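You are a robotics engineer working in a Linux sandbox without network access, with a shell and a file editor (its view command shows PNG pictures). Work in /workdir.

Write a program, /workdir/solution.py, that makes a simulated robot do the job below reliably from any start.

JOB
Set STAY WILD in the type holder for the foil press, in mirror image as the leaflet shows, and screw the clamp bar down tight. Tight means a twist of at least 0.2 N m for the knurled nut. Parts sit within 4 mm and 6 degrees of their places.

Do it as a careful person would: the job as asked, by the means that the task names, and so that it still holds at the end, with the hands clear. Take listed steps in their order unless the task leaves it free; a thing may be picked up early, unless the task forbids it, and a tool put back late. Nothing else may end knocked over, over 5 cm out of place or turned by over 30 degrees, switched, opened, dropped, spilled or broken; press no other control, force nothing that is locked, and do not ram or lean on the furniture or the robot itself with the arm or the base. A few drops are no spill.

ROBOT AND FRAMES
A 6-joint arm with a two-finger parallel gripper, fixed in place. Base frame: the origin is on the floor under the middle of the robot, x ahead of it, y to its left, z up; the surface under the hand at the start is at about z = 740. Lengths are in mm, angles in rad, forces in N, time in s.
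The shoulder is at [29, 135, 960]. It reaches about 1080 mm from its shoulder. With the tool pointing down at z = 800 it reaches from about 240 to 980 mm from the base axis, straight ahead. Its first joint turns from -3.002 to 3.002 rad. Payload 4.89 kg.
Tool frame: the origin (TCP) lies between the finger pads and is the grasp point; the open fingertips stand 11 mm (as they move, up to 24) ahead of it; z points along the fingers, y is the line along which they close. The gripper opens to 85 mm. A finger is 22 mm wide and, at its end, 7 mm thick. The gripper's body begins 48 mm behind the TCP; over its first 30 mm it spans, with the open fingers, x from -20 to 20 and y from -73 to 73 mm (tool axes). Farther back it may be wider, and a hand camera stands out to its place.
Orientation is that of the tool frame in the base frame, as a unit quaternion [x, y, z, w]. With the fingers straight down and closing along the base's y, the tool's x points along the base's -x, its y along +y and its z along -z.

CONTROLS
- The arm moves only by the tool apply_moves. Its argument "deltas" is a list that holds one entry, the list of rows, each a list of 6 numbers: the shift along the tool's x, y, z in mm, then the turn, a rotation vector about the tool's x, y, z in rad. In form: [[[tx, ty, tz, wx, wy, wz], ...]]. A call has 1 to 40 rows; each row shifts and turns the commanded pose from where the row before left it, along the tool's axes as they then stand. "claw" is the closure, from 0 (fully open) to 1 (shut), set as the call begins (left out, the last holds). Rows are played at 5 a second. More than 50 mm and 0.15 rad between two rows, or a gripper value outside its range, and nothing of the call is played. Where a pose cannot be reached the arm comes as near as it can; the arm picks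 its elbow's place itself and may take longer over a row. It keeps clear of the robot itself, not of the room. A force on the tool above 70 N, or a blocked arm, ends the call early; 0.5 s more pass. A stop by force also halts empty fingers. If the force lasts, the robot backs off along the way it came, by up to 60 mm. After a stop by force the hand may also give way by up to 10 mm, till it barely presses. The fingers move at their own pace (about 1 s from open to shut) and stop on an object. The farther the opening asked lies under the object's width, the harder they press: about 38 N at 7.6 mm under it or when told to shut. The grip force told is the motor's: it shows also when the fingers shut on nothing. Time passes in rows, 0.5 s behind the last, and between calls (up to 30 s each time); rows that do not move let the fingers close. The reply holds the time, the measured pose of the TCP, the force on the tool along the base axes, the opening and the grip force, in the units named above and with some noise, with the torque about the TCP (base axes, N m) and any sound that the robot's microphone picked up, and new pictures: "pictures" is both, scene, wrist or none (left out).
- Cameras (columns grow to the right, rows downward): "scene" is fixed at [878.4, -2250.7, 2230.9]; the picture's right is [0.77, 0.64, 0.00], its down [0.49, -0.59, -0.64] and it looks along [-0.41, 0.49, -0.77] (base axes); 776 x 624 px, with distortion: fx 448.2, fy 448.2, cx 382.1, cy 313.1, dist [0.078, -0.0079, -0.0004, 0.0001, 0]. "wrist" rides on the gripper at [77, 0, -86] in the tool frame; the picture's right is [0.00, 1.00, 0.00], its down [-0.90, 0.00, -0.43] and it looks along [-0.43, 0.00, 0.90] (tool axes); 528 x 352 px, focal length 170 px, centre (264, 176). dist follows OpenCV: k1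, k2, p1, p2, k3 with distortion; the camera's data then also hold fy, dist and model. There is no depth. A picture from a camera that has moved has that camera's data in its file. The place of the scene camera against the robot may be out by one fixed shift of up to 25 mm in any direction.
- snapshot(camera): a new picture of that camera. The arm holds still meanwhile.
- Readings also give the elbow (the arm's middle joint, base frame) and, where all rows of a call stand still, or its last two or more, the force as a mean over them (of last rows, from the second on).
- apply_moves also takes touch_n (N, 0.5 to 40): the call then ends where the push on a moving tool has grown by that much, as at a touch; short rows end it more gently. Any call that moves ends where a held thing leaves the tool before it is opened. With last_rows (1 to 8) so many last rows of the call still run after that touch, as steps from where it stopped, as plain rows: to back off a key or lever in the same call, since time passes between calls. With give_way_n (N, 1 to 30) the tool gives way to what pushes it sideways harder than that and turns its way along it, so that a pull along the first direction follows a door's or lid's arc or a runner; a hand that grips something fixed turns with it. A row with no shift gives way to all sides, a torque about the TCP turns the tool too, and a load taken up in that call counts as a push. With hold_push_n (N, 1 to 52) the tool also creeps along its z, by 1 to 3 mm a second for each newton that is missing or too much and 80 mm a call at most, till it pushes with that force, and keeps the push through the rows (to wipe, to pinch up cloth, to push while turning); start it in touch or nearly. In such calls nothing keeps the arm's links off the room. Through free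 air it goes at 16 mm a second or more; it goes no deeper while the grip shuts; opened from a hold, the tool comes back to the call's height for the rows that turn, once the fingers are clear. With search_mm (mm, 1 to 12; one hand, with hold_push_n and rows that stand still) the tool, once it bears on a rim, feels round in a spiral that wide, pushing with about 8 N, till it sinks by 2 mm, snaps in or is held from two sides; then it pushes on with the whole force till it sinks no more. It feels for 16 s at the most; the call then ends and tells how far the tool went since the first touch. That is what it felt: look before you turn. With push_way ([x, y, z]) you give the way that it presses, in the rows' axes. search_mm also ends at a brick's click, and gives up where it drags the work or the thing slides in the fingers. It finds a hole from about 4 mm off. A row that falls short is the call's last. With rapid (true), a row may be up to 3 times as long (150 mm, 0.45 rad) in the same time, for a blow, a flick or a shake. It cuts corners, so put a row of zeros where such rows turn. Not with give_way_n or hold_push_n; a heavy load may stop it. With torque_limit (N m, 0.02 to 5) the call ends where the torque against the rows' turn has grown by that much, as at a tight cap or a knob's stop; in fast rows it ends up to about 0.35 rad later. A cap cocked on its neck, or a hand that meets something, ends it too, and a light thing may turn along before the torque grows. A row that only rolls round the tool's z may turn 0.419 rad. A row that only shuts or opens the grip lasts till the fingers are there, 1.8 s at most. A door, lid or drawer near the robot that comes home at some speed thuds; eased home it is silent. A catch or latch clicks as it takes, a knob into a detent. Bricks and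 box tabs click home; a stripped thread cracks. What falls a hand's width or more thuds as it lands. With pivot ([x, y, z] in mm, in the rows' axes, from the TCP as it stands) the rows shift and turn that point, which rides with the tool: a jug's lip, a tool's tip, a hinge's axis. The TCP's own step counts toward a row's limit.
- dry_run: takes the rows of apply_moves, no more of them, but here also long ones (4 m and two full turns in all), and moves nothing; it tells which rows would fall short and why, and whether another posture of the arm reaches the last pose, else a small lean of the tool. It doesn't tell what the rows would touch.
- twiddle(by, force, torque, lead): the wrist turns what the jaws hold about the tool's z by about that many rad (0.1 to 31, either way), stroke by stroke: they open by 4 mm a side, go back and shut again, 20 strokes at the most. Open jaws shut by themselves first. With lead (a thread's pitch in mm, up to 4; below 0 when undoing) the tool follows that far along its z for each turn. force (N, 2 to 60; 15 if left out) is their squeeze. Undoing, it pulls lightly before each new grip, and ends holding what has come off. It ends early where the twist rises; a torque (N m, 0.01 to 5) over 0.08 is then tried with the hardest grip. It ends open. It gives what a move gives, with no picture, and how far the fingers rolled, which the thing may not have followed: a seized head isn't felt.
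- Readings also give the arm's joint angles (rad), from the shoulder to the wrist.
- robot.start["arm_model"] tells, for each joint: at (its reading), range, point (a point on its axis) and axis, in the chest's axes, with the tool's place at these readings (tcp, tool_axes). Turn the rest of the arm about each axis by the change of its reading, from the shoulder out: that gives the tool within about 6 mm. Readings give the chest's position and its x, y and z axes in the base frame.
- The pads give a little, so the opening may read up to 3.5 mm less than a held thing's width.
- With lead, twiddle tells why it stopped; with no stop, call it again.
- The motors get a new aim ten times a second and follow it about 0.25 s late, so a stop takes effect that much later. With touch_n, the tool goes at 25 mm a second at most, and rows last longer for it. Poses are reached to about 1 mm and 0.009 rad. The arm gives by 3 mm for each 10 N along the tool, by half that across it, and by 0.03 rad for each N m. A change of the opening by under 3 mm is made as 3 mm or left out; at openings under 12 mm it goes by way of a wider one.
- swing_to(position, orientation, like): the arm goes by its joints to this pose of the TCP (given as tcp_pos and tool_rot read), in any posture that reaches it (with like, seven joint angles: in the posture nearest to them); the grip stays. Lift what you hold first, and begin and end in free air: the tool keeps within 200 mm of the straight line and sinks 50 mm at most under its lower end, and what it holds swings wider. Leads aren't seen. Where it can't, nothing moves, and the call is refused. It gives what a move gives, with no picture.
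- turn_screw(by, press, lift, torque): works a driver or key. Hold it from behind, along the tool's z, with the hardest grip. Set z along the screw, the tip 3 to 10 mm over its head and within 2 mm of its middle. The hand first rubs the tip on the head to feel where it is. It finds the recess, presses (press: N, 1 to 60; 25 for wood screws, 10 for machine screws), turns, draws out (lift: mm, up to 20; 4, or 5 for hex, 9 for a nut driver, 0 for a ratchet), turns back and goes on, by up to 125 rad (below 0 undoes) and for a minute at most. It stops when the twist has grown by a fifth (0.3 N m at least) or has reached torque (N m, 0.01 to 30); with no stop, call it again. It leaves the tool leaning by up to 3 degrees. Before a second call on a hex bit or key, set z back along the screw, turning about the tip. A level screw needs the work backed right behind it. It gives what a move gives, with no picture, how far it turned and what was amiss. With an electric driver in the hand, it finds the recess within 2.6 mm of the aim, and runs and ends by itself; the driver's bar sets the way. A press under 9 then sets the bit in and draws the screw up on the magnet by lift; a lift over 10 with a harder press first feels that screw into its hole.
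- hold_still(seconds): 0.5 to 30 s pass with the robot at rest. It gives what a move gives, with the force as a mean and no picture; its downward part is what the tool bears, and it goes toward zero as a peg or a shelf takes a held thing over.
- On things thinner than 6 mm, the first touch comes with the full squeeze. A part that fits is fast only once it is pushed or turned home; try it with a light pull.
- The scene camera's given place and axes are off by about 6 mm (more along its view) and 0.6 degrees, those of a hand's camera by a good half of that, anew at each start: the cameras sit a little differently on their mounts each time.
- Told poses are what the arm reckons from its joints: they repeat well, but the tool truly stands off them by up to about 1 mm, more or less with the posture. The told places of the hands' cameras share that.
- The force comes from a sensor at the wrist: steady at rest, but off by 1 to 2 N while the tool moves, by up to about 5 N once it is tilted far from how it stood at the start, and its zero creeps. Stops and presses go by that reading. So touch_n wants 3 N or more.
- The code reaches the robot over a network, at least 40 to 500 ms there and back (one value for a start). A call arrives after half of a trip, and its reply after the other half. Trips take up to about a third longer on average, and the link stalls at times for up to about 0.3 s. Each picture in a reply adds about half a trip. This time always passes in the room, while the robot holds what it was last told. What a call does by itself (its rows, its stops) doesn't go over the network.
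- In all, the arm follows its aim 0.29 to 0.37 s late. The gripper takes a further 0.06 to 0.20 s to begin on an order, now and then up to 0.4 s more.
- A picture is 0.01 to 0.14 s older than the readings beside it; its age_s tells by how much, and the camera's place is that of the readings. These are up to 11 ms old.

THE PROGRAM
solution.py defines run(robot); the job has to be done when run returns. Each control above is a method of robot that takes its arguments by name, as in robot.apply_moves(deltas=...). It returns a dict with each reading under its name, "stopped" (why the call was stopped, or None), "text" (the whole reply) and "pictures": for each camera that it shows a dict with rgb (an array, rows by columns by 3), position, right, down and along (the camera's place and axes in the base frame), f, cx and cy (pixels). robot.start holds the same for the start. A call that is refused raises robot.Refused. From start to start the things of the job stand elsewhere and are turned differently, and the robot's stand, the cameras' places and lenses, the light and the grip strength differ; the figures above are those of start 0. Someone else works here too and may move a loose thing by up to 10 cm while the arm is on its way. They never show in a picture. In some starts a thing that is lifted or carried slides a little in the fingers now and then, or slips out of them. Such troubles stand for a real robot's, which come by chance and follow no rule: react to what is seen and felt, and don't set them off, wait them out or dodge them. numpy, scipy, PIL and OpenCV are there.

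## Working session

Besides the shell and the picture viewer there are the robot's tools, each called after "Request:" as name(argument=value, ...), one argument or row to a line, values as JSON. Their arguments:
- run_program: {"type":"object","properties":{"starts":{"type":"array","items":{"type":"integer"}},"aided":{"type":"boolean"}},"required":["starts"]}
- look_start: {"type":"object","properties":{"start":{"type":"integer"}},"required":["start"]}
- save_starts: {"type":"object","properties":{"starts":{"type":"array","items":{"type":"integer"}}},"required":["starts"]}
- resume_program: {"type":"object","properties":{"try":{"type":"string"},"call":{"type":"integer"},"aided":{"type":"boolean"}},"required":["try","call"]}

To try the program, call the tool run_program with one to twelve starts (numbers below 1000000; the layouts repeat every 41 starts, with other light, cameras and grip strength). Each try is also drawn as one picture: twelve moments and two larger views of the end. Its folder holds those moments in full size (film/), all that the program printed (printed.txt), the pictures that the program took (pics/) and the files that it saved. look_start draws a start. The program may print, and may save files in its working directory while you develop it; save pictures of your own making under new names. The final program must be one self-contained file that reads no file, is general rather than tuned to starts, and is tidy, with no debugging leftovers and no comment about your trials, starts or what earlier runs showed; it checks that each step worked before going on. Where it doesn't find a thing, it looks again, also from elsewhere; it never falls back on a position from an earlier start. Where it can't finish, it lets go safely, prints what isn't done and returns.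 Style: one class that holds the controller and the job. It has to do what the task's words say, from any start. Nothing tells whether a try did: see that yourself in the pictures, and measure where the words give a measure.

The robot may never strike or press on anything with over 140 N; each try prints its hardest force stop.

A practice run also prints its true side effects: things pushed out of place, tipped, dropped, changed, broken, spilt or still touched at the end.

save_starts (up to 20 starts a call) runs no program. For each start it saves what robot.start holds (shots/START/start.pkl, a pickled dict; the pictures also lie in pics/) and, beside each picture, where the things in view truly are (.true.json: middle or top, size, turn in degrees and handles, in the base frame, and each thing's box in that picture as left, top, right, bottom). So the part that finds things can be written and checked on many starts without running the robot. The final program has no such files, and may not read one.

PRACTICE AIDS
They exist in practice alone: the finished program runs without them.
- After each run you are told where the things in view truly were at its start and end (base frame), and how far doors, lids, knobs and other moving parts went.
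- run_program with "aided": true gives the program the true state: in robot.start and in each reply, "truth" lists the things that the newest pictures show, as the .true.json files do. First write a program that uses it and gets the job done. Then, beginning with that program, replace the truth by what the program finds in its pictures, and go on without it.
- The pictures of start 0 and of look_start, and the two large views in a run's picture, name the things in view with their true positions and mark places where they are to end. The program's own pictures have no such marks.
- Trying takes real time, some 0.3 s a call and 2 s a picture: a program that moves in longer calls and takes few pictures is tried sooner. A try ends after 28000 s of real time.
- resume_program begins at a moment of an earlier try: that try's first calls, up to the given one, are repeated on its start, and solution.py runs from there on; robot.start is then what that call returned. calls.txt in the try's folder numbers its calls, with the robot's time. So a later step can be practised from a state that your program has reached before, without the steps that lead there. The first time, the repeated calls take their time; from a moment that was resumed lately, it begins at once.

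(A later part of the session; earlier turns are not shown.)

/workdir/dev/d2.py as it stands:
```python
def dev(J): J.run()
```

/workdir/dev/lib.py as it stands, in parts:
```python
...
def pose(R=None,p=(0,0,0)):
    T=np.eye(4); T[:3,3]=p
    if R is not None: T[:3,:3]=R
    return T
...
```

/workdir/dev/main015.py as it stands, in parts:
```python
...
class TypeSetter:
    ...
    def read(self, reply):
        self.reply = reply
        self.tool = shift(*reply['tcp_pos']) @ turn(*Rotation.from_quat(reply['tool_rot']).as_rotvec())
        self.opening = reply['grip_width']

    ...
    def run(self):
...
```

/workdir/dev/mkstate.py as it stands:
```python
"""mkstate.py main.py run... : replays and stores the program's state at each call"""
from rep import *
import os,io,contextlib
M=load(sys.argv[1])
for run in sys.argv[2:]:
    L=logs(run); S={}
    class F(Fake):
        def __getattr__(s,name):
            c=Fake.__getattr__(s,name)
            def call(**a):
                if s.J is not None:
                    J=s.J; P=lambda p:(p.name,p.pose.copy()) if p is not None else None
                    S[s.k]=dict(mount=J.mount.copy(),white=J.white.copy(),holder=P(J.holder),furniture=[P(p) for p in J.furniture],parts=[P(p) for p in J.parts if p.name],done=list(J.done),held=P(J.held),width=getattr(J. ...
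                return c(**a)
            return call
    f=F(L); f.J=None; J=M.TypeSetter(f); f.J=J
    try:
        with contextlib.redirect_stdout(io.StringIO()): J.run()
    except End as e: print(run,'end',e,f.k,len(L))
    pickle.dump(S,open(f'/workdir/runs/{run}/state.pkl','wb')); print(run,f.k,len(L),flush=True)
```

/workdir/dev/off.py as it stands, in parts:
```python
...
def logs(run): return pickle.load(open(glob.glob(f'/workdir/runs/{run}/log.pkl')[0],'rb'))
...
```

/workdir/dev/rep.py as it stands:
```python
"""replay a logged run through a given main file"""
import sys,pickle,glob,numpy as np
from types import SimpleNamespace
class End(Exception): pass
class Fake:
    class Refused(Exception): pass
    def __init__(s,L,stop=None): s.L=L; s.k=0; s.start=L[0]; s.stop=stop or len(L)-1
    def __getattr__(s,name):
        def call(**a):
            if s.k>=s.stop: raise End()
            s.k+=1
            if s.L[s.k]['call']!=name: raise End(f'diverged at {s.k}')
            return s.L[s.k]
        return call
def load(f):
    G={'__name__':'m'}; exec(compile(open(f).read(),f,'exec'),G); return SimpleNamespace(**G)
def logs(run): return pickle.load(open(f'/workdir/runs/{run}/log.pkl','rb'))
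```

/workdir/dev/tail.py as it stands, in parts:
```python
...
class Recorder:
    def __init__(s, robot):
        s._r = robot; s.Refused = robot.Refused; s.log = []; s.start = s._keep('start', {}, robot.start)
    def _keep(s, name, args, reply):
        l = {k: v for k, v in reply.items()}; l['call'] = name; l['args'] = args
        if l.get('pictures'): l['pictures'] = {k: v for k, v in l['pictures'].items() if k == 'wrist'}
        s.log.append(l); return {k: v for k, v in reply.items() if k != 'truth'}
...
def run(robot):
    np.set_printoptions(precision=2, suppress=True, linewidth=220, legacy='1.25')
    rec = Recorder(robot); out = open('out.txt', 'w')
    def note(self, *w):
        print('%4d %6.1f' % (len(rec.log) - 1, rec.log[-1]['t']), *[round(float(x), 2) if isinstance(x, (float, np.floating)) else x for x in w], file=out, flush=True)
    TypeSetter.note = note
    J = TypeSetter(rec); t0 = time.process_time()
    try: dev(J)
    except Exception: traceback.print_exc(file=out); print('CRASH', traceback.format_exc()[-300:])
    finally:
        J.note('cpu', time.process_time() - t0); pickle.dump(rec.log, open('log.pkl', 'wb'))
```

Request:
run_program(
  starts=[1,2,5,7,11,23],
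  aided=true,
)

```text
start 1: the program ran to its end; ended at 2301 s after 738 calls; force stops 0; side effects: none; picture: runs/015_start1/film.png
truly, at the start (base frame, mm): type holder middle [544.0, 544.0, 761.0], turned -124.0 degrees; letter t type block middle [784.0, 226.0, 760.0], turned -139.0 degrees; letter a type block middle [703.0, 415.0, 760.0], turned -32.0 degrees; letter y type block middle [253.0, 817.0, 760.0], turned 69.0 degrees; star type block middle [316.0, 773.0, 760.0], turned 140.0 degrees; letter w type block middle [195.0, 776.0, 760.0], turned 147.0 degrees; letter i type block middle [724.0, 295.0, 760.0], turned -117.0 degrees; letter l type block middle [507.0, 737.0, 756.0], turned 100.0 degrees; letter d type block middle [302.0, 647.0, 758.0], turned -27.0 degrees; clamp bar middle [815.0, 371.0, 760.0], turned -57.0 degrees
truly, at the end (base frame, mm): type holder middle [544.0, 544.0, 761.0], turned -124.0 degrees; clamp bar middle [561.0, 533.0, 766.0], turned 56.0 degrees; small yellow t-shirt middle [98.0, 958.0, 775.0], its own corners (two of the hem, then the upper outer ends) [[48.0, 898.0, 745.0], [92.0, 956.0, 745.0], [205.0, 922.0, 745.0], [6.0, 973.0, 745.0]], the middle of its top edge [175.0, 1001.0, 749.0], 21% lying open; type board middle [335.0, 768.0, 744.0], turned -45.0 degrees; shirt tote middle [182.0, 1023.0, 770.0], turned -45.0 degrees; small green t-shirt middle [250.0, 1102.0, 776.0], its own corners (two of the hem, then the upper outer ends) [[243.0, 1084.0, 765.0], [262.0, 1094.0, 745.0], [221.0, 1158.0, 745.0], [341.0, 1045.0, 752.0]], the middle of its top edge [296.0, 1144.0, 745.0], 20% lying open
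L: the part slipped out of the fingers
L: the part slipped out of the fingers
D: dropped for the test
bar: the bar does not go onto the studs
bar: the bar does not go onto the studs
bar: the bar does not go onto the studs
bar: the bar does not go onto the studs
bar: the bar does not go onto the studs
bar: the bar does not go onto the studs
bar: the part slipped out of the fingers
bar: the part slipped out of the fingers
bar: the bar does not go onto the studs
bar: the bar does not sit in its place
first nut: dropped for the test
second nut: dropped for the test
capped

start 2: the program ran to its end; ended at 2306 s after 561 calls; force stops 0; side effects: none; picture: runs/015_start2/film.png
truly, at the start (base frame, mm): type holder middle [626.0, 504.0, 761.0], turned 15.0 degrees; letter s type block middle [587.0, 697.0, 760.0], turned -115.0 degrees; letter t type block middle [874.0, 233.0, 760.0], turned -141.0 degrees; letter a type block middle [812.0, 320.0, 760.0], turned 174.0 degrees; letter y type block middle [489.0, 750.0, 760.0], turned 7.0 degrees; star type block middle [364.0, 660.0, 758.0], turned -62.0 degrees; letter w type block middle [412.0, 770.0, 760.0], turned 63.0 degrees; letter i type block middle [851.0, 268.0, 760.0], turned -71.0 degrees; letter l type block middle [539.0, 794.0, 757.0], turned 178.0 degrees; letter d type block middle [523.0, 622.0, 760.0], turned -147.0 degrees; clamp bar middle [937.0, 361.0, 760.0], turned -51.0 degrees; knurled nut middle [851.0, 362.0, 758.0], turned -51.0 degrees; knurled nut middle [929.0, 241.0, 758.0], turned -170.0 degrees
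truly, at the end (base frame, mm): type holder middle [626.0, 504.0, 761.0], turned 15.0 degrees; letter s type block middle [711.0, 522.0, 765.0], turned 15.0 degrees; letter t type block middle [692.0, 517.0, 765.0], turned 15.0 degrees; letter a type block middle [671.0, 511.0, 765.0], turned 15.0 degrees; letter y type block middle [650.0, 506.0, 765.0], turned 15.0 degrees; star type block middle [627.0, 499.0, 765.0], turned 15.0 degrees; letter w type block middle [600.0, 492.0, 765.0], turned 15.0 degrees; letter i type block middle [580.0, 487.0, 765.0], turned 15.0 degrees; letter l type block middle [565.0, 484.0, 765.0], turned 15.0 degrees; letter d type block middle [547.0, 478.0, 765.0], turned 15.0 degrees; clamp bar middle [621.0, 523.0, 766.0], turned 15.0 degrees; knurled nut middle [778.0, 607.0, 752.0], turned -162.0 degrees; small yellow t-shirt middle [204.0, 922.0, 775.0], its own corners (two of the hem, then the upper outer ends) [[154.0, 862.0, 745.0], [198.0, 921.0, 745.0], [311.0, 887.0, 745.0], [112.0, 938.0, 745.0]], the middle of its top edge [281.0, 965.0, 749.0], 21% lying open; shirt tote middle [288.0, 988.0, 770.0], turned -45.0 degrees; type board middle [447.0, 730.0, 744.0], turned -45.0 degrees; small green t-shirt middle [356.0, 1067.0, 776.0], its own corners (two of the hem, then the upper outer ends) [[349.0, 1048.0, 765.0], [368.0, 1058.0, 745.0], [327.0, 1123.0, 745.0], [447.0, 1010.0, 752.0]], the middle of its top edge [403.0, 1108.0, 745.0], 20% lying open
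Y: dropped for the test
W: dropped for the test
bar: dropped for the test
first nut: dropped for the test
second nut: dropped for the test
second nut: there is no room to take the part
second nut: the part is not where it was
second nut: the part is not where it was
second nut: there is no room to take the part
second nut: there is no room to take the part
capped

start 5: the program ran to its end; ended at 1527 s after 486 calls; force stops 0; side effects: none; picture: runs/015_start5/film.png
truly, at the start (base frame, mm): type holder middle [540.0, 638.0, 761.0], turned -8.0 degrees; letter s type block middle [517.0, 867.0, 752.0], turned 67.0 degrees; letter t type block middle [775.0, 331.0, 760.0], turned -43.0 degrees; letter a type block middle [669.0, 434.0, 760.0], turned -148.0 degrees; letter y type block middle [171.0, 857.0, 758.0], turned -90.0 degrees; star type block middle [342.0, 834.0, 760.0], turned 110.0 degrees; letter w type block middle [232.0, 883.0, 760.0], turned 17.0 degrees; letter l type block middle [429.0, 835.0, 760.0], turned 151.0 degrees; letter d type block middle [327.0, 759.0, 760.0], turned 59.0 degrees; clamp bar middle [800.0, 485.0, 760.0], turned -41.0 degrees; knurled nut middle [836.0, 367.0, 758.0], turned -41.0 degrees
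truly, at the end (base frame, mm): type holder middle [540.0, 638.0, 761.0], turned -8.0 degrees; letter s type block middle [625.0, 621.0, 765.0], turned -8.0 degrees; letter t type block middle [605.0, 624.0, 765.0], turned -8.0 degrees; letter a type block middle [584.0, 628.0, 765.0], turned -8.0 degrees; letter y type block middle [562.0, 631.0, 765.0], turned -8.0 degrees; star type block middle [511.0, 576.0, 753.0], turned -8.0 degrees; letter w type block middle [232.0, 882.0, 760.0], turned 17.0 degrees; letter l type block middle [429.0, 835.0, 760.0], turned 151.0 degrees; letter d type block middle [327.0, 759.0, 760.0], turned 59.0 degrees; clamp bar middle [800.0, 485.0, 760.0], turned -41.0 degrees; knurled nut middle [836.0, 367.0, 758.0], turned -41.0 degrees; type board middle [341.0, 836.0, 744.0], turned -45.0 degrees; foil type leaflet middle [789.0, 717.0, 873.0], turned -45.0 degrees; clamp bar board middle [753.0, 431.0, 748.0], turned -41.0 degrees
*: dropped for the test
Stopped: * could not be put in its place. Not done: *, W, I, L, D, bar, first nut, second nut.

start 7: the program ran to its end; ended at 1072 s after 356 calls; force stops 0; side effects: none; picture: runs/015_start7/film.png
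truly, at the start (base frame, mm): type holder middle [469.0, 563.0, 761.0], turned -135.0 degrees; letter s type block middle [393.0, 750.0, 760.0], turned -84.0 degrees; letter t type block middle [732.0, 233.0, 760.0], turned 6.0 degrees; letter a type block middle [593.0, 378.0, 760.0], turned 73.0 degrees; letter y type block middle [315.0, 609.0, 757.0], turned 70.0 degrees; star type block middle [157.0, 837.0, 760.0], turned 18.0 degrees; letter w type block middle [207.0, 801.0, 760.0], turned -15.0 degrees; letter i type block middle [641.0, 286.0, 760.0], turned -149.0 degrees; letter l type block middle [378.0, 866.0, 752.0], turned -36.0 degrees; letter d type block middle [208.0, 665.0, 760.0], turned 111.0 degrees; clamp bar middle [743.0, 396.0, 760.0], turned -44.0 degrees; knurled nut middle [657.0, 386.0, 758.0], turned -44.0 degrees; knurled nut middle [783.0, 289.0, 758.0], turned -44.0 degrees; type board middle [240.0, 745.0, 744.0], turned -37.0 degrees
truly, at the end (base frame, mm): type holder middle [469.0, 563.0, 761.0], turned -135.0 degrees; letter s type block middle [405.0, 504.0, 765.0], turned -135.0 degrees; letter t type block middle [419.0, 518.0, 765.0], turned -135.0 degrees; letter a type block middle [434.0, 533.0, 765.0], turned -135.0 degrees; letter y type block middle [449.0, 549.0, 765.0], turned -135.0 degrees; star type block middle [390.0, 681.0, 752.0], turned 7.0 degrees; letter w type block middle [207.0, 801.0, 760.0], turned -15.0 degrees; letter i type block middle [641.0, 286.0, 760.0], turned -149.0 degrees; letter l type block middle [378.0, 866.0, 752.0], turned -36.0 degrees; letter d type block middle [208.0, 665.0, 760.0], turned 111.0 degrees; clamp bar middle [743.0, 396.0, 760.0], turned -44.0 degrees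; knurled nut middle [657.0, 386.0, 758.0], turned -44.0 degrees; knurled nut middle [783.0, 289.0, 758.0], turned -44.0 degrees; type board middle [240.0, 745.0, 744.0], turned -37.0 degrees; foil type leaflet middle [695.0, 695.0, 873.0], turned -43.0 degrees; clamp bar board middle [693.0, 344.0, 748.0], turned -44.0 degrees
*: the part slipped out of the fingers
*: the part is not where it was
*: the part is not where it was
*: the part is not where it was
*: the part is not where it was
*: the part is not where it was
*: the part is not where it was
*: the part is not where it was
*: the part is not where it was
*: the fingers did not close on the part
*: the part is not where it was
Stopped: * could not be put in its place. Not done: *, W, I, L, D, bar, first nut, second nut.

start 11: the program ran to its end; ended at 977 s after 340 calls; force stops 0; side effects: none; picture: runs/015_start11/film.png
truly, at the start (base frame, mm): type holder middle [402.0, 540.0, 761.0], turned -74.0 degrees; letter s type block middle [326.0, 793.0, 757.0], turned -94.0 degrees; letter t type block middle [650.0, 255.0, 760.0], turned -168.0 degrees; letter a type block middle [519.0, 364.0, 760.0], turned -49.0 degrees; letter y type block middle [293.0, 709.0, 760.0], turned 93.0 degrees; star type block middle [86.0, 820.0, 760.0], turned -111.0 degrees; letter w type block middle [67.0, 746.0, 758.0], turned 143.0 degrees; letter i type block middle [573.0, 422.0, 760.0], turned -29.0 degrees; letter l type block middle [267.0, 905.0, 752.0], turned -179.0 degrees; letter d type block middle [208.0, 635.0, 760.0], turned 88.0 degrees; clamp bar middle [675.0, 392.0, 760.0], turned -45.0 degrees; knurled nut middle [589.0, 384.0, 758.0], turned -45.0 degrees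; knurled nut middle [586.0, 284.0, 758.0], turned 45.0 degrees; clamp bar board middle [624.0, 341.0, 748.0], turned -45.0 degrees; foil type leaflet middle [564.0, 755.0, 873.0], turned -40.0 degrees
truly, at the end (base frame, mm): type holder middle [402.0, 540.0, 761.0], turned -74.0 degrees; letter s type block middle [421.0, 456.0, 765.0], turned -74.0 degrees; letter t type block middle [416.0, 474.0, 765.0], turned -74.0 degrees; letter a type block middle [410.0, 495.0, 765.0], turned -74.0 degrees; letter y type block middle [404.0, 517.0, 765.0], turned -74.0 degrees; star type block middle [397.0, 539.0, 765.0], turned -74.0 degrees; letter w type block middle [390.0, 566.0, 765.0], turned -74.0 degrees; letter i type block middle [385.0, 587.0, 765.0], turned -74.0 degrees; letter l type block middle [381.0, 601.0, 765.0], turned -74.0 degrees; letter d type block middle [374.0, 621.0, 765.0], turned -74.0 degrees; clamp bar middle [422.0, 545.0, 766.0], turned 106.0 degrees; knurled nut middle [451.0, 437.0, 786.0], turned -26.0 degrees; knurled nut middle [390.0, 654.0, 786.0], turned -1.0 degrees; foil type leaflet middle [564.0, 755.0, 873.0], turned -40.0 degrees; type board middle [199.0, 765.0, 744.0], turned -45.0 degrees; clamp bar board middle [624.0, 341.0, 748.0], turned -45.0 degrees
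*: dropped for the test
L: dropped for the test
first nut: dropped for the test
second nut: dropped for the test
The line is set and the clamp bar is screwed down.

start 23: the program ran to its end; ended at 1265 s after 358 calls; force stops 0; side effects: none; picture: runs/015_start23/film.png
truly, at the start (base frame, mm): type holder middle [529.0, 519.0, 761.0], turned -47.0 degrees; letter s type block middle [343.0, 946.0, 752.0], turned 157.0 degrees; letter t type block middle [854.0, 303.0, 760.0], turned -150.0 degrees; letter a type block middle [662.0, 364.0, 760.0], turned -47.0 degrees; letter y type block middle [266.0, 653.0, 751.0], turned 23.0 degrees; star type block middle [437.0, 662.0, 757.0], turned -140.0 degrees; letter w type block middle [306.0, 828.0, 760.0], turned 77.0 degrees; letter i type block middle [713.0, 317.0, 760.0], turned -40.0 degrees; letter l type block middle [502.0, 728.0, 757.0], turned 69.0 degrees; letter d type block middle [392.0, 769.0, 760.0], turned 54.0 degrees; clamp bar middle [817.0, 398.0, 760.0], turned -43.0 degrees; knurled nut middle [732.0, 387.0, 758.0], turned -43.0 degrees; knurled nut middle [706.0, 420.0, 758.0], turned 140.0 degrees
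truly, at the end (base frame, mm): type holder middle [529.0, 519.0, 761.0], turned -47.0 degrees; letter s type block middle [585.0, 453.0, 765.0], turned -47.0 degrees; letter t type block middle [571.0, 467.0, 765.0], turned -47.0 degrees; letter a type block middle [557.0, 482.0, 765.0], turned -47.0 degrees; letter y type block middle [541.0, 499.0, 765.0], turned -47.0 degrees; star type block middle [525.0, 516.0, 765.0], turned -47.0 degrees; letter w type block middle [506.0, 536.0, 765.0], turned -47.0 degrees; letter i type block middle [492.0, 552.0, 765.0], turned -47.0 degrees; letter l type block middle [482.0, 563.0, 765.0], turned -47.0 degrees; letter d type block middle [469.0, 578.0, 765.0], turned -47.0 degrees; clamp bar middle [543.0, 533.0, 766.0], turned 133.0 degrees; knurled nut middle [620.0, 450.0, 786.0], turned -14.0 degrees; knurled nut middle [466.0, 615.0, 786.0], turned -56.0 degrees; type board middle [341.0, 765.0, 744.0], turned -45.0 degrees; foil type leaflet middle [736.0, 726.0, 873.0], turned -37.0 degrees; clamp bar board middle [768.0, 345.0, 748.0], turned -43.0 degrees
S: dropped for the test
L: dropped for the test
first nut: dropped for the test
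second nut: dropped for the test
The line is set and the clamp bar is screwed down.
```

```bash
cd /workdir/dev; export OMP_NUM_THREADS=1 OPENBLAS_NUM_THREADS=1; for s in 1 2 11 23; do echo "== $s"; grep -E "(bar|holes)" ../runs/015_start$s/out.txt | grep -vE "stock|confirm" | cut -c1-150 | head -$([ $s = 1 ] && echo 60 || echo 12); done
```

```text
== 1
  43  165.6 bar [815.42 370.86 756.23] [-0. -0.] 0.69 0.36 loose [-0.   -0.05] 0.74
 223  735.4 hold bar [0.79 0.78 0.78] 60 slid [-0.2   0.09  1.91 -0.    0.01  0.  ]
 225  740.9 hold bar [0.79 0.79 0.75] 57 slid [-0.03 -0.08  2.47  0.    0.01  0.  ]
 225  740.9 holes [ 0.75 -0.18 -2.46  0.55  0.33  7.14] False
 227  744.7 hold bar [0.77 0.77 0.76] 58 slid [-0.17 -0.05  0.82  0.    0.02  0.  ]
 227  744.7 holes [-0.47  0.23  2.66 -0.56  2.51  8.88] True
 229  747.8 hold bar [0.8  0.8  0.79] 57 slid [-0.12 -0.02  0.12  0.    0.    0.  ]
 229  747.8 holes [-0.71 -0.14  2.8  -0.98  0.03 13.84] True
 231  752.3 hold bar [0.79 0.8  0.8 ] 57 slid [-0.06 -0.01  0.14 -0.   -0.01 -0.  ]
 231  752.3 holes [-0.23 -0.21 -5.68 -0.59 -1.8   6.8 ] False
 233  755.7 hold bar [0.81 0.69 0.69] 56 slid [ 0.04 -0.06  0.76  0.   -0.01 -0.  ]
 233  755.7 holes [-0.26 -0.12 -5.48 -0.34  0.23  0.21] True
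 235  758.8 hold bar [0.8  0.73 0.68] 54 slid [ 0.07 -0.1   0.55  0.    0.01 -0.  ]
 235  758.8 holes [-0.32 -0.29 -4.34 -0.36  0.18 -0.22] True
 237  761.9 hold bar [0.81 0.77 0.68] 55 slid [ 0.06  0.08 -0.82 -0.   -0.01 -0.  ]
 237  761.9 holes [-0.12 -0.21 -6.44 -0.23 -0.9   0.64] True
 239  764.7 hold bar [0.81 0.79 0.7 ] 55 slid [-0.   -0.01  0.34  0.    0.01 -0.  ]
 239  764.7 holes [-0.49 -0.11 -4.08 -0.54  0.07  0.78] True
 241  768.0 hold bar [0.82 0.73 0.69] 55 slid [-0.02  0.06 -0.76 -0.   -0.01  0.  ]
 241  768.0 holes [-0.35 -0.09 -6.32 -0.43 -1.27 -0.32] True
 241  768.0 MISHAP bar the bar does not go onto the studs [562.  533.4 799.2]
 244  776.5 hold bar [0.84 0.84 0.84] 64 slid [ 0.25  0.25 -7.64 -0.   -0.04  0.  ]
 265  843.0 bar [814.94 371.71 755.88] [-0. -0.] 0.71 0.42 loose [0.   0.08] 0.78
 270  860.4 hold bar [0.76 0.76 0.75] 57 slid [-0.22  0.06  2.7  -0.    0.02  0.  ]
 272  865.8 hold bar [0.74 0.76 0.74] 58 slid [-0.06 -0.05  2.15  0.    0.01 -0.  ]
 272  865.8 holes [ 0.21  0.2  -3.26 -0.06  0.13  7.63] False
 274  869.3 hold bar [0.79 0.65 0.62] 55 slid [ 0.05 -0.1   1.58  0.   -0.01  0.  ]
 274  869.3 holes [ 0.15 -0.35 -4.36  0.12 -0.14 -1.23] True
 276  873.1 hold bar [0.81 0.8  0.78] 55 slid [-0.01 -0.03 -0.08 -0.   -0.03  0.  ]
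 276  873.1 holes [ 0.28 -0.17 -9.41 -0.04  1.79  2.48] True
 278  876.2 hold bar [0.84 0.84 0.84] 55 slid [-0.01  0.05 -0.48 -0.   -0.01  0.  ]
 278  876.2 holes [-0.14  0.08 -6.05 -0.23 -1.35  0.12] True
 280  879.7 hold bar [0.81 0.81 0.8 ] 51 slid [-0.14 -0.02 -0.2  -0.   -0.05  0.  ]
 280  879.7 holes [ -0.07  -0.34 -11.38  -0.5    2.93   2.24] True
 282  883.0 hold bar [0.85 0.86 0.85] 51 slid [-0.06  0.02 -0.31 -0.   -0.02 -0.  ]
 282  883.0 holes [ 0.32  0.07 -8.54  0.04 -2.81  2.4 ] True
 282  883.0 MISHAP bar the bar does not go onto the studs [560.  531.8 799.6]
 285  891.5 hold bar [0.9  0.9  0.91] 61 slid [ 0.15  0.24 -6.12 -0.   -0.02 -0.  ]
 306  956.5 bar [814.79 372.57 755.33] [-0.01 -0.  ] 0.63 0.36 loose [-0.   -0.12] 0.72
 311  973.9 hold bar [0.77 0.78 0.77] 58 slid [-0.29  0.05  2.58 -0.    0.01  0.  ]
 313  979.4 hold bar [0.79 0.79 0.74] 58 slid [-0.06 -0.07  2.56  0.    0.01  0.  ]
 313  979.4 holes [ 0.14  0.23 -2.76 -0.07  0.24  6.99] False
 315  984.6 hold bar [0.75 0.74 0.73] 56 slid [-0.11 -0.02  1.07  0.    0.01  0.  ]
 315  984.6 holes [ 0.5   0.09 -2.67  0.37  2.36  4.63] True
 317  987.9 hold bar [0.79 0.79 0.79] 56 slid [-0.2  -0.02 -0.4   0.    0.01  0.  ]
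 317  987.9 holes [-0.4   0.11  3.44 -0.62  0.2  13.33] True
 319  992.5 hold bar [0.78 0.79 0.79] 56 slid [-0.14  0.03 -0.42 -0.   -0.   -0.  ]
 319  992.5 holes [-0.68 -1.54 -3.77 -0.93 -3.05  6.68] True
 321  995.7 hold bar [0.78 0.77 0.74] 56 slid [-0.01 -0.13  1.7   0.    0.   -0.  ]
 321  995.7 holes [-0.37 -1.59 -3.69 -0.42 -0.32  0.99] True
 323  998.8 hold bar [0.75 0.75 0.76] 55 slid [-0.14 -0.03  0.05  0.   -0.01 -0.  ]
 323  998.8 holes [-0.55 -1.22 -6.47 -0.72  2.04  1.65] True
 325 1001.5 hold bar [0.79 0.79 0.79] 54 slid [-0.05  0.04 -0.37 -0.   -0.01  0.  ]
 325 1001.5 holes [-0.43 -1.01 -4.61 -0.52 -1.92  1.66] True
 327 1005.0 hold bar [0.77 0.77 0.77] 55 slid [-0.05 -0.07  0.99  0.    0.01 -0.  ]
 327 1005.0 holes [-0.6  -2.15 -3.83 -0.74  3.47  1.65] True
 329 1008.6 hold bar [0.8  0.8  0.81] 54 slid [-0.07  0.05 -0.46 -0.    0.    0.  ]
 329 1008.6 holes [-0.98 -1.52 -3.46 -1.04 -2.68  1.36] True
 329 1008.6 MISHAP bar the bar does not go onto the studs [560.5 533.6 799.6]
 332 1017.1 hold bar [0.76 0.77 0.78] 62 slid [ 0.25  0.26 -8.02 -0.   -0.05 -0.  ]
== 2
  41  154.5 bar [936.53 361.72 755.11] [0. 0.] 0.72 0.38 loose [ 0.   -0.03] 0.73
 213  654.6 INJECT bar 0 [ 189.48 -151.39   59.04]
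 214  656.2 MISHAP bar dropped for the test [829.8 414.  823.9]
 233  714.5 bar [845.71 410.98 747.15] [ 0. -0.] 0.72 0.24 loose [0.01 0.12] 0.73
 238  728.3 hold bar [0.8  0.79 0.79] 55 slid [-0.16  0.28 -0.36 -0.    0.    0.  ]
 240  733.0 hold bar [0.68 0.68 0.69] 55 slid [ 0.03  0.21  1.51 -0.   -0.   -0.  ]
 240  733.0 holes [ 0.53 -0.06 -4.87  0.25 -0.52  6.18] False
 242  736.7 hold bar [0.77 0.74 0.72] 52 slid [ 0.08  0.19  1.52 -0.   -0.01  0.  ]
 242  736.7 holes [ 0.63  0.23 -7.52  0.61  0.81 -4.27] False
 248  751.7 bar [620.81 522.6  762.96] [-0. -0.] 0.76 0.46 loose [-0. -0.] 0.76
 248  751.7 bar seat [-0.08  0.84  1.47 -0.    0.   -0.  ]
== 11
  44  150.5 bar [674.22 390.9  756.02] [-0.  0.] 0.75 0.5 loose [-0.01 -0.08] 0.76
 224  649.6 hold bar [0.87 0.87 0.86] 57 slid [-0.09 -0.17  0.18  0.    0.01 -0.  ]
 226  654.3 hold bar [0.84 0.84 0.83] 55 slid [ 0.02 -0.16  2.13  0.    0.02  0.  ]
 226  654.3 holes [ 0.29 -0.74 -1.8   0.12  0.23  6.82] True
 228  658.3 hold bar [0.82 0.82 0.83] 59 slid [-0.12 -0.04  0.59 -0.    0.01  0.01]
 228  658.3 holes [ 0.04  0.39 -0.04 -0.06  2.55  6.04] True
 230  660.9 hold bar [0.82 0.84 0.86] 59 slid [-0.09 -0.04 -0.23 -0.   -0.01  0.  ]
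 230  660.9 holes [-0.04  0.33  1.28 -0.49  0.45 15.58] True
 232  663.6 hold bar [0.87 0.87 0.88] 60 slid [-0.03  0.03 -0.76 -0.   -0.01  0.  ]
 232  663.6 holes [-0.15 -0.44 -0.27 -0.54 -1.92 12.74] True
 234  667.9 hold bar [0.84 0.84 0.84] 58 slid [-0.03 -0.06  0.7   0.   -0.   -0.  ]
 234  667.9 holes [ 1.31  0.03 -4.37  1.09  1.28  5.38] False
== 23
  46  186.4 bar [817.39 398.52 756.39] [ 0. -0.] 0.75 0.33 loose [ 0.   -0.01] 0.75
 238  833.6 hold bar [0.87 0.87 0.84] 58 slid [ 0.03 -0.08 -0.64  0.    0.   -0.  ]
 240  839.4 hold bar [0.83 0.82 0.8 ] 56 slid [ 0.1  -0.12  1.97  0.    0.01  0.  ]
 240  839.4 holes [-0.09 -1.07 -3.39 -0.27  0.01  5.45] False
 242  843.7 hold bar [0.84 0.84 0.84] 56 slid [-0.   -0.05  0.41  0.    0.01  0.  ]
 242  843.7 holes [ 0.15 -0.9  -5.96  0.14  0.28 -6.61] False
 248  861.2 bar [543.64 532.99 764.42] [0.01 0.  ] 0.78 0.51 loose [0.01 0.06] 0.8
 248  861.2 bar seat [-0.02 -0.36  2.36 -0.   -0.01 -0.  ]
```

```bash
cd /workdir/dev; for s in 5 7; do echo "== $s"; sed -n '/INJECT\|slipped/,$p' ../runs/015_start$s/out.txt | grep -vE "leaflet|tote" | cut -c1-170 | head -$([ $s = 5 ] && echo 8 || echo 32); done
```

```text
== 5
 113  349.2 INJECT * 0 [-31.34  18.02  54.22]
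 114  350.7 MISHAP * dropped for the test [526.8 643.1 829.9]
 132  403.4 stock I[729 356 758]/0 L[430 837 758]/0 D[329 758 758]/0 W[233 881 758]/0 nut[688 476 758]/0 nut[836 367 759]/0 bar[800 485 759]/0
 148  454.3 stock I[729 356 758]/0 L[430 837 758]/0 D[329 758 758]/0 W[233 881 758]/0 nut[688 476 758]/0 nut[836 367 759]/0 bar[800 485 759]/0
 164  505.2 stock I[729 356 758]/0 L[430 837 758]/0 D[329 758 758]/0 W[233 881 758]/0 nut[688 476 758]/0 nut[836 367 759]/0 bar[800 485 759]/0
 180  556.4 stock I[729 356 758]/0 L[430 837 758]/0 D[329 758 758]/0 W[233 881 758]/0 nut[688 476 758]/0 nut[836 367 759]/0 bar[800 485 759]/0
 196  607.5 stock I[729 356 758]/0 L[430 837 758]/0 D[329 758 758]/0 W[233 881 758]/0 nut[688 476 758]/0 nut[836 367 759]/0 bar[800 485 759]/0
 212  658.3 stock I[729 356 758]/0 L[430 837 758]/0 D[329 758 758]/0 W[233 881 758]/0 nut[688 476 758]/0 nut[836 367 759]/0 bar[800 485 759]/0
== 7
 123  360.3 MISHAP * the part slipped out of the fingers [400.5 607.8 839.7]
 142  413.9 stock W[207 799 759]/0 D[210 666 758]/0 L[376 865 751]/0 I[640 288 759]/0 nut[657 387 762]/0 nut[783 290 760]/0 bar[743 396 760]/0 *[391 682 755]/84
 142  413.9 detour * skew 0 -1.02 48 28 25.37 1.0
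 143  418.5 confirm * 0.34 0.04 91 [-0.25 -1.3   0.17 -0.16  0.03 -0.02]
 143  418.5 MISHAP * the part is not where it was [426.4 675.1 809.6]
 161  471.3 stock W[207 799 759]/0 D[210 666 758]/0 L[376 865 751]/0 I[640 288 759]/0 nut[657 387 762]/0 nut[783 290 760]/0 bar[743 396 760]/0 *[391 681 756]/85
 161  471.3 detour * skew 0 -1.16 48 28 26.71 1.0
 162  476.0 confirm * 0.35 0.06 101 [-0.2  -0.64  0.95 -0.11  0.02 -0.01]
 163  479.0 confirm * 0.28 0.12 87 [-0.32 -1.26  0.77 -0.05  0.01 -0.  ]
 163  479.0 MISHAP * the part is not where it was [412.  677.8 773.6]
 181  531.6 stock W[207 799 759]/0 D[210 666 758]/0 L[376 865 751]/0 I[640 288 759]/0 nut[657 387 762]/0 nut[783 290 760]/0 bar[743 396 760]/0 *[391 678 754]/96
 181  531.6 detour * skew 0 -2.07 48 28 36.87 1.0
 182  539.5 confirm * 0.27 0.13 86 [-0.23  0.7  -0.97  0.03  0.   -0.  ]
 182  539.5 MISHAP * the part is not where it was [344.3 665.2 805.4]
 200  593.8 stock W[207 799 759]/0 D[210 666 758]/0 L[376 865 751]/0 I[640 288 759]/0 nut[657 387 762]/0 nut[783 290 760]/0 bar[743 396 760]/0
 216  644.7 stock W[207 799 759]/0 D[210 666 758]/0 L[376 865 751]/0 I[640 288 759]/0 nut[657 387 762]/0 nut[783 290 760]/0 bar[743 396 760]/0 *[391 681 755]/86
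 216  644.7 detour * skew 0 -1.08 48 28 26.95 1.0
 217  649.4 confirm * 0.35 0.05 90 [-0.24 -1.12  0.81 -0.17  0.03 -0.01]
 217  649.4 MISHAP * the part is not where it was [428.2 675.5 808.8]
 235  702.6 stock W[207 799 759]/0 D[210 666 758]/0 L[376 865 751]/0 I[640 288 759]/0 nut[657 387 762]/0 nut[783 290 760]/0 bar[743 396 760]/0
 251  753.2 stock W[207 799 759]/0 D[210 666 758]/0 L[376 865 751]/0 I[640 288 759]/0 nut[657 387 762]/0 nut[783 290 760]/0 bar[743 396 760]/0 *[391 681 756]/84
 251  753.2 detour * skew 0 -0.91 48 28 25.95 1.0
 252  758.0 confirm * 0.34 0.05 93 [-0.26 -1.    0.94 -0.15  0.02 -0.01]
 253  760.9 confirm * 0.23 0.11 84 [-0.2  -0.41  1.17 -0.05  0.01 -0.  ]
 253  760.9 MISHAP * the part is not where it was [411.9 677.9 773.8]
 271  813.8 stock W[207 799 759]/0 D[210 666 758]/0 L[376 865 751]/0 I[640 288 759]/0 nut[657 387 762]/0 nut[783 290 760]/0 bar[743 396 760]/0 *[391 681 756]/85
 271  813.8 detour * skew 0 -0.99 48 28 26.69 1.0
 272  818.5 confirm * 0.35 0.09 90 [-0.32 -1.36  1.24 -0.15  0.02 -0.01]
 273  821.5 confirm * 0.27 0.09 89 [-0.11 -0.29  0.64  0.01 -0.    0.  ]
 273  821.5 MISHAP * the part is not where it was [412.5 677.3 773.7]
 291  875.2 stock W[207 799 759]/0 D[210 666 758]/0 L[376 865 751]/0 I[640 288 759]/0 nut[657 387 762]/0 nut[783 290 760]/0 bar[743 396 760]/0 *[391 682 756]/85
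 291  875.2 detour * skew 0 -1.04 48 28 26.74 1.0
```

```bash
cd /workdir/dev; export OMP_NUM_THREADS=1 OPENBLAS_NUM_THREADS=1
(timeout 560 python mkstate.py main015.py 015_start7 015_start1 015_start11 > ms1.txt 2>&1 &) ; timeout 560 python mkstate.py main015.py 015_start5 015_start2 015_start23 > ms2.txt 2>&1; cat ms1.txt ms2.txt; python - <<'E'
from off import *
L=logs('015_start1')
for k in list(range(220,245))+list(range(270,284)):
    b=[t for t in L[k].get('truth') or [] if t['name']=='clamp bar']
    print(k,L[k]['tcp_pos'],b and (b[0]['centre'],b[0]['tilt'],b[0]['foot_top_z']),L[k]['wrist_force'],L[k]['wrist_torque'],(L[k]['stopped'] or '')[:30])
for s,k in ((5,130),(7,140)):
    L=logs(f'015_start{s}'); print([t for i in range(k-6,k) for t in L[i].get('truth') or [] if 'star' in t['name']][-1])
E
```

```text
Traceback (most recent call last):
  File "/workdir/dev/mkstate.py", line 18, in <module>
    with contextlib.redirect_stdout(io.StringIO()): J.run()
                                                    ~~~~~^^
  File "main015.py", line 1613, in run
    self.install(name)
    ~~~~~~~~~~~~^^^^^^
  File "main015.py", line 1600, in install
    if self.advance(name):
       ~~~~~~~~~~~~^^^^^^
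  File "main015.py", line 1587, in advance
    self.set_block(name)
    ~~~~~~~~~~~~~~^^^^^^
  File "main015.py", line 1419, in set_block
    place = self.hover_over(letter, 42)
  File "main015.py", line 1406, in hover_over
    picture = self.travel(self.tool_for(place @ shift(z=height)), look=True)
  File "main015.py", line 610, in travel
    return self.move(*self.route(target, widest), opening=opening, look=look)
           ~~~~~~~~~^^^^^^^^^^^^^^^^^^^^^^^^^^^^^^^^^^^^^^^^^^^^^^^^^^^^^^^^^
  File "main015.py", line 542, in move
    return self.picture() if look else None
           ~~~~~~~~~~~~^^
  File "main015.py", line 618, in picture
    return SimpleNamespace(rgb=self.reply['pictures']['wrist']['rgb'].astype(np.float32), tool=self.tool,
                               ~~~~~~~~~~~~~~~~~~~~~~^^^^^^^^^
KeyError: 'wrist'
Traceback (most recent call last):
  File "/workdir/dev/mkstate.py", line 18, in <module>
    with contextlib.redirect_stdout(io.StringIO()): J.run()
                                                    ~~~~~^^
  File "main015.py", line 1613, in run
    self.install(name)
    ~~~~~~~~~~~~^^^^^^
  File "main015.py", line 1600, in install
    if self.advance(name):
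       ~~~~~~~~~~~~^^^^^^
  File "main015.py", line 1587, in advance
    self.set_block(name)
    ~~~~~~~~~~~~~~^^^^^^
  File "main015.py", line 1419, in set_block
    place = self.hover_over(letter, 42)
  File "main015.py", line 1406, in hover_over
    picture = self.travel(self.tool_for(place @ shift(z=height)), look=True)
  File "main015.py", line 610, in travel
    return self.move(*self.route(target, widest), opening=opening, look=look)
           ~~~~~~~~~^^^^^^^^^^^^^^^^^^^^^^^^^^^^^^^^^^^^^^^^^^^^^^^^^^^^^^^^^
  File "main015.py", line 542, in move
    return self.picture() if look else None
           ~~~~~~~~~~~~^^
  File "main015.py", line 618, in picture
    return SimpleNamespace(rgb=self.reply['pictures']['wrist']['rgb'].astype(np.float32), tool=self.tool,
                               ~~~~~~~~~~~~~~~~~~~~~~^^^^^^^^^
KeyError: 'wrist'
220 [815.1, 371.3, 781.0] ([815.0, 371.0, 760.0], 0, [756.0, 764.0]) [-0.5, 0.2, 0.6] [-0.02, -0.03, 0.02] 
221 [815.1, 371.3, 781.1] ([815.0, 371.0, 760.0], 0, [756.0, 764.0]) [-0.1, 0.1, 1.1] [0.06, 0.04, 0.03] 
222 [814.8, 370.9, 820.7] ([815.0, 371.0, 800.0], 0, [796.0, 804.0]) [0.4, 0.5, -1.0] [-0.06, 0.06, 0.0] 
223 [561.9, 531.5, 833.0] ([562.0, 532.0, 812.0], 0, [808.0, 816.0]) [0.2, 0.8, -0.9] [-0.11, 0.03, 0.01] 
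224 [562.0, 532.9, 815.8] ([561.0, 532.0, 795.0], 4, [783.0, 807.0]) [0.4, 0.2, -0.3] [-0.01, 0.06, 0.01] 
225 [562.1, 532.6, 806.0] ([562.0, 532.0, 785.0], 4, [773.0, 797.0]) [0.3, 0.5, -0.6] [-0.05, 0.06, 0.01] 
226 [563.9, 533.1, 812.9] ([563.0, 533.0, 792.0], 4, [778.0, 805.0]) [-3.1, 0.0, -1.3] [-0.05, 0.1, 0.26] 
227 [564.0, 532.7, 808.6] ([563.0, 532.0, 787.0], 4, [775.0, 800.0]) [-1.6, 1.7, -0.6] [-0.1, 0.09, 0.25] stopped in row 8: the force on
228 [563.0, 534.2, 811.2] ([562.0, 533.0, 790.0], 5, [775.0, 806.0]) [-3.5, -0.1, -1.9] [-0.19, 0.24, 0.32] 
229 [563.2, 534.0, 811.0] ([562.0, 533.0, 790.0], 5, [775.0, 805.0]) [-2.8, -0.4, -1.4] [-0.05, 0.23, 0.29] stopped in row 4: the force on
230 [562.1, 534.8, 811.2] ([561.0, 534.0, 790.0], 5, [775.0, 806.0]) [-2.2, -1.1, -1.7] [-0.06, 0.08, 0.11] 
231 [562.0, 534.2, 803.1] ([561.0, 533.0, 782.0], 5, [767.0, 797.0]) [0.2, 0.6, -0.1] [-0.05, 0.03, 0.01] 
232 [562.8, 533.4, 801.8] ([562.0, 533.0, 781.0], 4, [767.0, 794.0]) [-1.2, -0.2, -0.5] [-0.03, -0.08, 0.02] 
233 [562.6, 532.8, 799.2] ([562.0, 533.0, 778.0], 3, [768.0, 788.0]) [0.5, 0.1, 0.2] [-0.02, 0.07, 0.01] stopped in row 7: the force on
234 [562.3, 533.1, 799.8] ([562.0, 533.0, 779.0], 3, [768.0, 790.0]) [-2.8, -0.3, -0.9] [0.04, 0.01, -0.14] 
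235 [562.6, 532.9, 799.0] ([562.0, 533.0, 778.0], 3, [768.0, 788.0]) [-1.2, 0.6, -0.6] [0.03, -0.04, -0.02] stopped in row 5: the force on
236 [562.6, 533.0, 800.2] ([562.0, 532.0, 779.0], 4, [768.0, 791.0]) [-0.1, 0.3, -0.4] [-0.03, 0.0, -0.01] 
237 [562.0, 533.2, 799.2] ([562.0, 533.0, 778.0], 3, [768.0, 789.0]) [0.3, 0.6, 1.4] [-0.05, 0.09, 0.02] stopped in row 5: the force on
238 [562.7, 533.2, 800.1] ([562.0, 533.0, 779.0], 3, [769.0, 789.0]) [-2.8, 2.3, -1.9] [-0.02, 0.06, -0.19] 
239 [562.8, 533.1, 800.1] ([562.0, 533.0, 779.0], 3, [769.0, 789.0]) [-3.1, 2.2, -1.2] [0.0, 0.03, -0.07] stopped in row 3: the force on
240 [562.7, 533.2, 801.2] ([562.0, 533.0, 780.0], 4, [767.0, 793.0]) [-1.0, 0.3, -0.2] [0.0, 0.0, 0.09] 
241 [562.0, 533.4, 799.2] ([561.0, 533.0, 778.0], 3, [768.0, 788.0]) [-1.2, 1.0, 1.9] [-0.08, -0.03, 0.24] stopped in row 6: the force on
242 [561.9, 533.4, 799.2] ([561.0, 533.0, 778.0], 3, [768.0, 788.0]) [-3.2, -0.4, 1.8] [-0.16, 0.08, 0.3] 
243 [562.3, 533.5, 838.9] ([562.0, 533.0, 818.0], 2, [808.0, 827.0]) [-0.1, -0.1, -1.1] [0.03, -0.01, 0.01] 
244 [815.0, 371.4, 815.5] ([815.0, 372.0, 794.0], 1, [788.0, 801.0]) [-0.4, -0.1, -1.0] [0.01, -0.02, -0.01] 
270 [562.0, 531.7, 831.1] ([562.0, 532.0, 810.0], 0, [806.0, 814.0]) [0.3, -0.3, -0.7] [0.06, 0.04, 0.0] 
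271 [562.2, 532.9, 814.9] ([562.0, 533.0, 794.0], 3, [783.0, 806.0]) [0.5, 0.1, 0.4] [-0.01, 0.07, 0.02] 
272 [562.6, 533.1, 805.3] ([562.0, 533.0, 785.0], 4, [771.0, 798.0]) [-0.4, 0.4, -0.3] [-0.05, -0.05, 0.03] 
273 [562.7, 533.1, 801.9] ([562.0, 533.0, 781.0], 4, [768.0, 794.0]) [-0.2, 0.1, 0.0] [-0.03, 0.02, 0.01] 
274 [562.0, 532.5, 798.8] ([562.0, 533.0, 778.0], 2, [769.0, 787.0]) [0.2, 0.3, 1.2] [-0.03, 0.07, 0.0] stopped in row 7: the force on
275 [563.1, 532.6, 800.6] ([563.0, 532.0, 780.0], 4, [767.0, 793.0]) [-1.1, 0.4, -0.8] [-0.13, -0.02, 0.06] 
276 [562.8, 532.1, 798.2] ([562.0, 532.0, 778.0], 5, [763.0, 792.0]) [0.4, 0.6, -1.0] [-0.08, 0.07, 0.02] stopped in row 6: the force on
277 [561.7, 532.8, 800.8] ([561.0, 533.0, 780.0], 4, [767.0, 793.0]) [-1.2, 0.5, -1.3] [0.02, 0.07, 0.16] 
278 [561.5, 532.5, 799.2] ([561.0, 533.0, 779.0], 3, [768.0, 789.0]) [-0.1, 0.2, 0.5] [-0.06, 0.04, 0.27] stopped in row 5: the force on
279 [563.2, 531.2, 801.0] ([563.0, 532.0, 780.0], 4, [768.0, 792.0]) [-1.2, 0.7, -1.2] [-0.03, 0.09, 0.19] 
280 [562.9, 531.2, 797.8] ([563.0, 532.0, 777.0], 5, [762.0, 792.0]) [0.2, -0.2, 1.3] [0.17, -0.04, 0.04] stopped in row 7: the force on
281 [560.2, 532.1, 801.3] ([561.0, 533.0, 781.0], 5, [766.0, 795.0]) [-0.8, 0.9, -1.4] [-0.01, 0.14, 0.18] 
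282 [560.0, 531.8, 799.6] ([561.0, 533.0, 779.0], 4, [766.0, 792.0]) [0.8, 0.6, 0.6] [0.06, 0.11, 0.04] stopped in row 5: the force on
283 [559.7, 531.7, 799.8] ([560.0, 533.0, 780.0], 4, [767.0, 792.0]) [0.0, 0.5, 0.6] [-0.23, 0.25, 0.24] 
{'name': 'star type block', 'centre': [511.0, 576.0, 753.0], 'size': [25.0, 36.0, 23.0], 'yaw': -8.0, 'tilt': 124, 'foot_top_z': [732.0, 775.0]}
{'name': 'star type block', 'centre': [391.0, 679.0, 752.0], 'size': [25.0, 36.0, 23.0], 'yaw': 4.0, 'tilt': 180, 'foot_top_z': [740.0, 763.0]}
```

```bash
cd /workdir/dev; python - <<'E'
s=open('mkstate.py').read()
s=s.replace("        with contextlib.redirect_stdout(io.StringIO()): J.run()\n    except End as e:","        with contextlib.redirect_stdout(io.StringIO()): exec(open(os.environ.get('DEV','d2.py')).read(),vars(M).copy()|(G:={})|{'J':J}) if 0 else rundev(J)\n    except BaseException as e:")
s=s.replace("for run in sys.argv[2:]:","def rundev(J):\n    G=dict(vars(M)); exec(open(os.environ.get('DEV','d2.py')).read(),G); G['dev'](J)\nfor run in sys.argv[2:]:")
s=s.replace("exec(open(os.environ.get('DEV','d2.py')).read(),vars(M).copy()|(G:={})|{'J':J}) if 0 else ","")
s=s.replace("L=logs(run); S={}","L=[{k:v for k,v in l.items() if k!='truth'} for l in logs(run)]; S={}")
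open('mkstate.py','w').write(s)
# from now on the recorder stores the state itself
t=open('tail.py').read()
t=t.replace("s._r = robot;","s.J = None; s.S = {}; s._r = robot;")
t=t.replace("        l = {k: v for k, v in reply.items()};","""        J = s.J; P = lambda p: (p.name, p.pose.copy()) if p is not None else None
        if J is not None and J.holder: s.S[len(s.log) - 1] = dict(mount=J.mount.copy(), white=J.white.copy(), holder=P(J.holder), furniture=[P(p) for p in J.furniture], parts=[P(p) for p in J.parts if p.name], done=list(J.done), held=P(J.held), width=getattr(J.held, 'width', None))
        l = {k: v for k, v in reply.items()};""")
t=t.replace("t0 = time.process_time()","rec.J = J; t0 = time.process_time()").replace("pickle.dump(rec.log, open('log.pkl', 'wb'))","pickle.dump(rec.log, open('log.pkl', 'wb')); pickle.dump(rec.S, open('state.pkl', 'wb'))")
open('tail.py','w').write(t)
E
export OMP_NUM_THREADS=1 OPENBLAS_NUM_THREADS=1 DEV=d3.py
(timeout 570 python mkstate.py main015.py 015_start7 015_start1 015_start11 > ms1.txt 2>&1 &) ; timeout 570 python mkstate.py main015.py 015_start5 015_start2 015_start23 > ms2.txt 2>&1; sleep 5; cat ms1.txt ms2.txt
```

```text
015_start7 356 357
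015_start1 738 739
015_start11 340 341
015_start5 486 487
```

```bash
cd /workdir/dev; pgrep -fa mkstate; ls -la ../runs/015_start*/state.pkl; cat ms1.txt ms2.txt; tail -8 ../solution.py
```

```text
-rw-r--r-- 1 agent agent 1324051 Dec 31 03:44 ../runs/015_start1/state.pkl
-rw-r--r-- 1 agent agent  664689 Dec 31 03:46 ../runs/015_start11/state.pkl
-rw-r--r-- 1 agent agent 1161681 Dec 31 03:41 ../runs/015_start5/state.pkl
-rw-r--r-- 1 agent agent  846824 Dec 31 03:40 ../runs/015_start7/state.pkl
015_start7 356 357
015_start1 738 739
015_start11 340 341
015_start5 486 487
            raise Mishap('dropped for the test')
        return hover(name, height)
    def set_nut(name):
        place = J.hover_over(name, 35); J.lower_onto_stud(place); J.let_go(36); J.back_off(50)
    J.hover_over, J.read, J.set_nut = hover_over, capped, set_nut
    try: J.run()
    except Cap: J.note('CAPPED'); print('capped')
SALT, NBLOCK, PBAR, NNUT, SHARE, CAP = 0, 2, 0.5, 1, (0.2, 1.0), 2300
```

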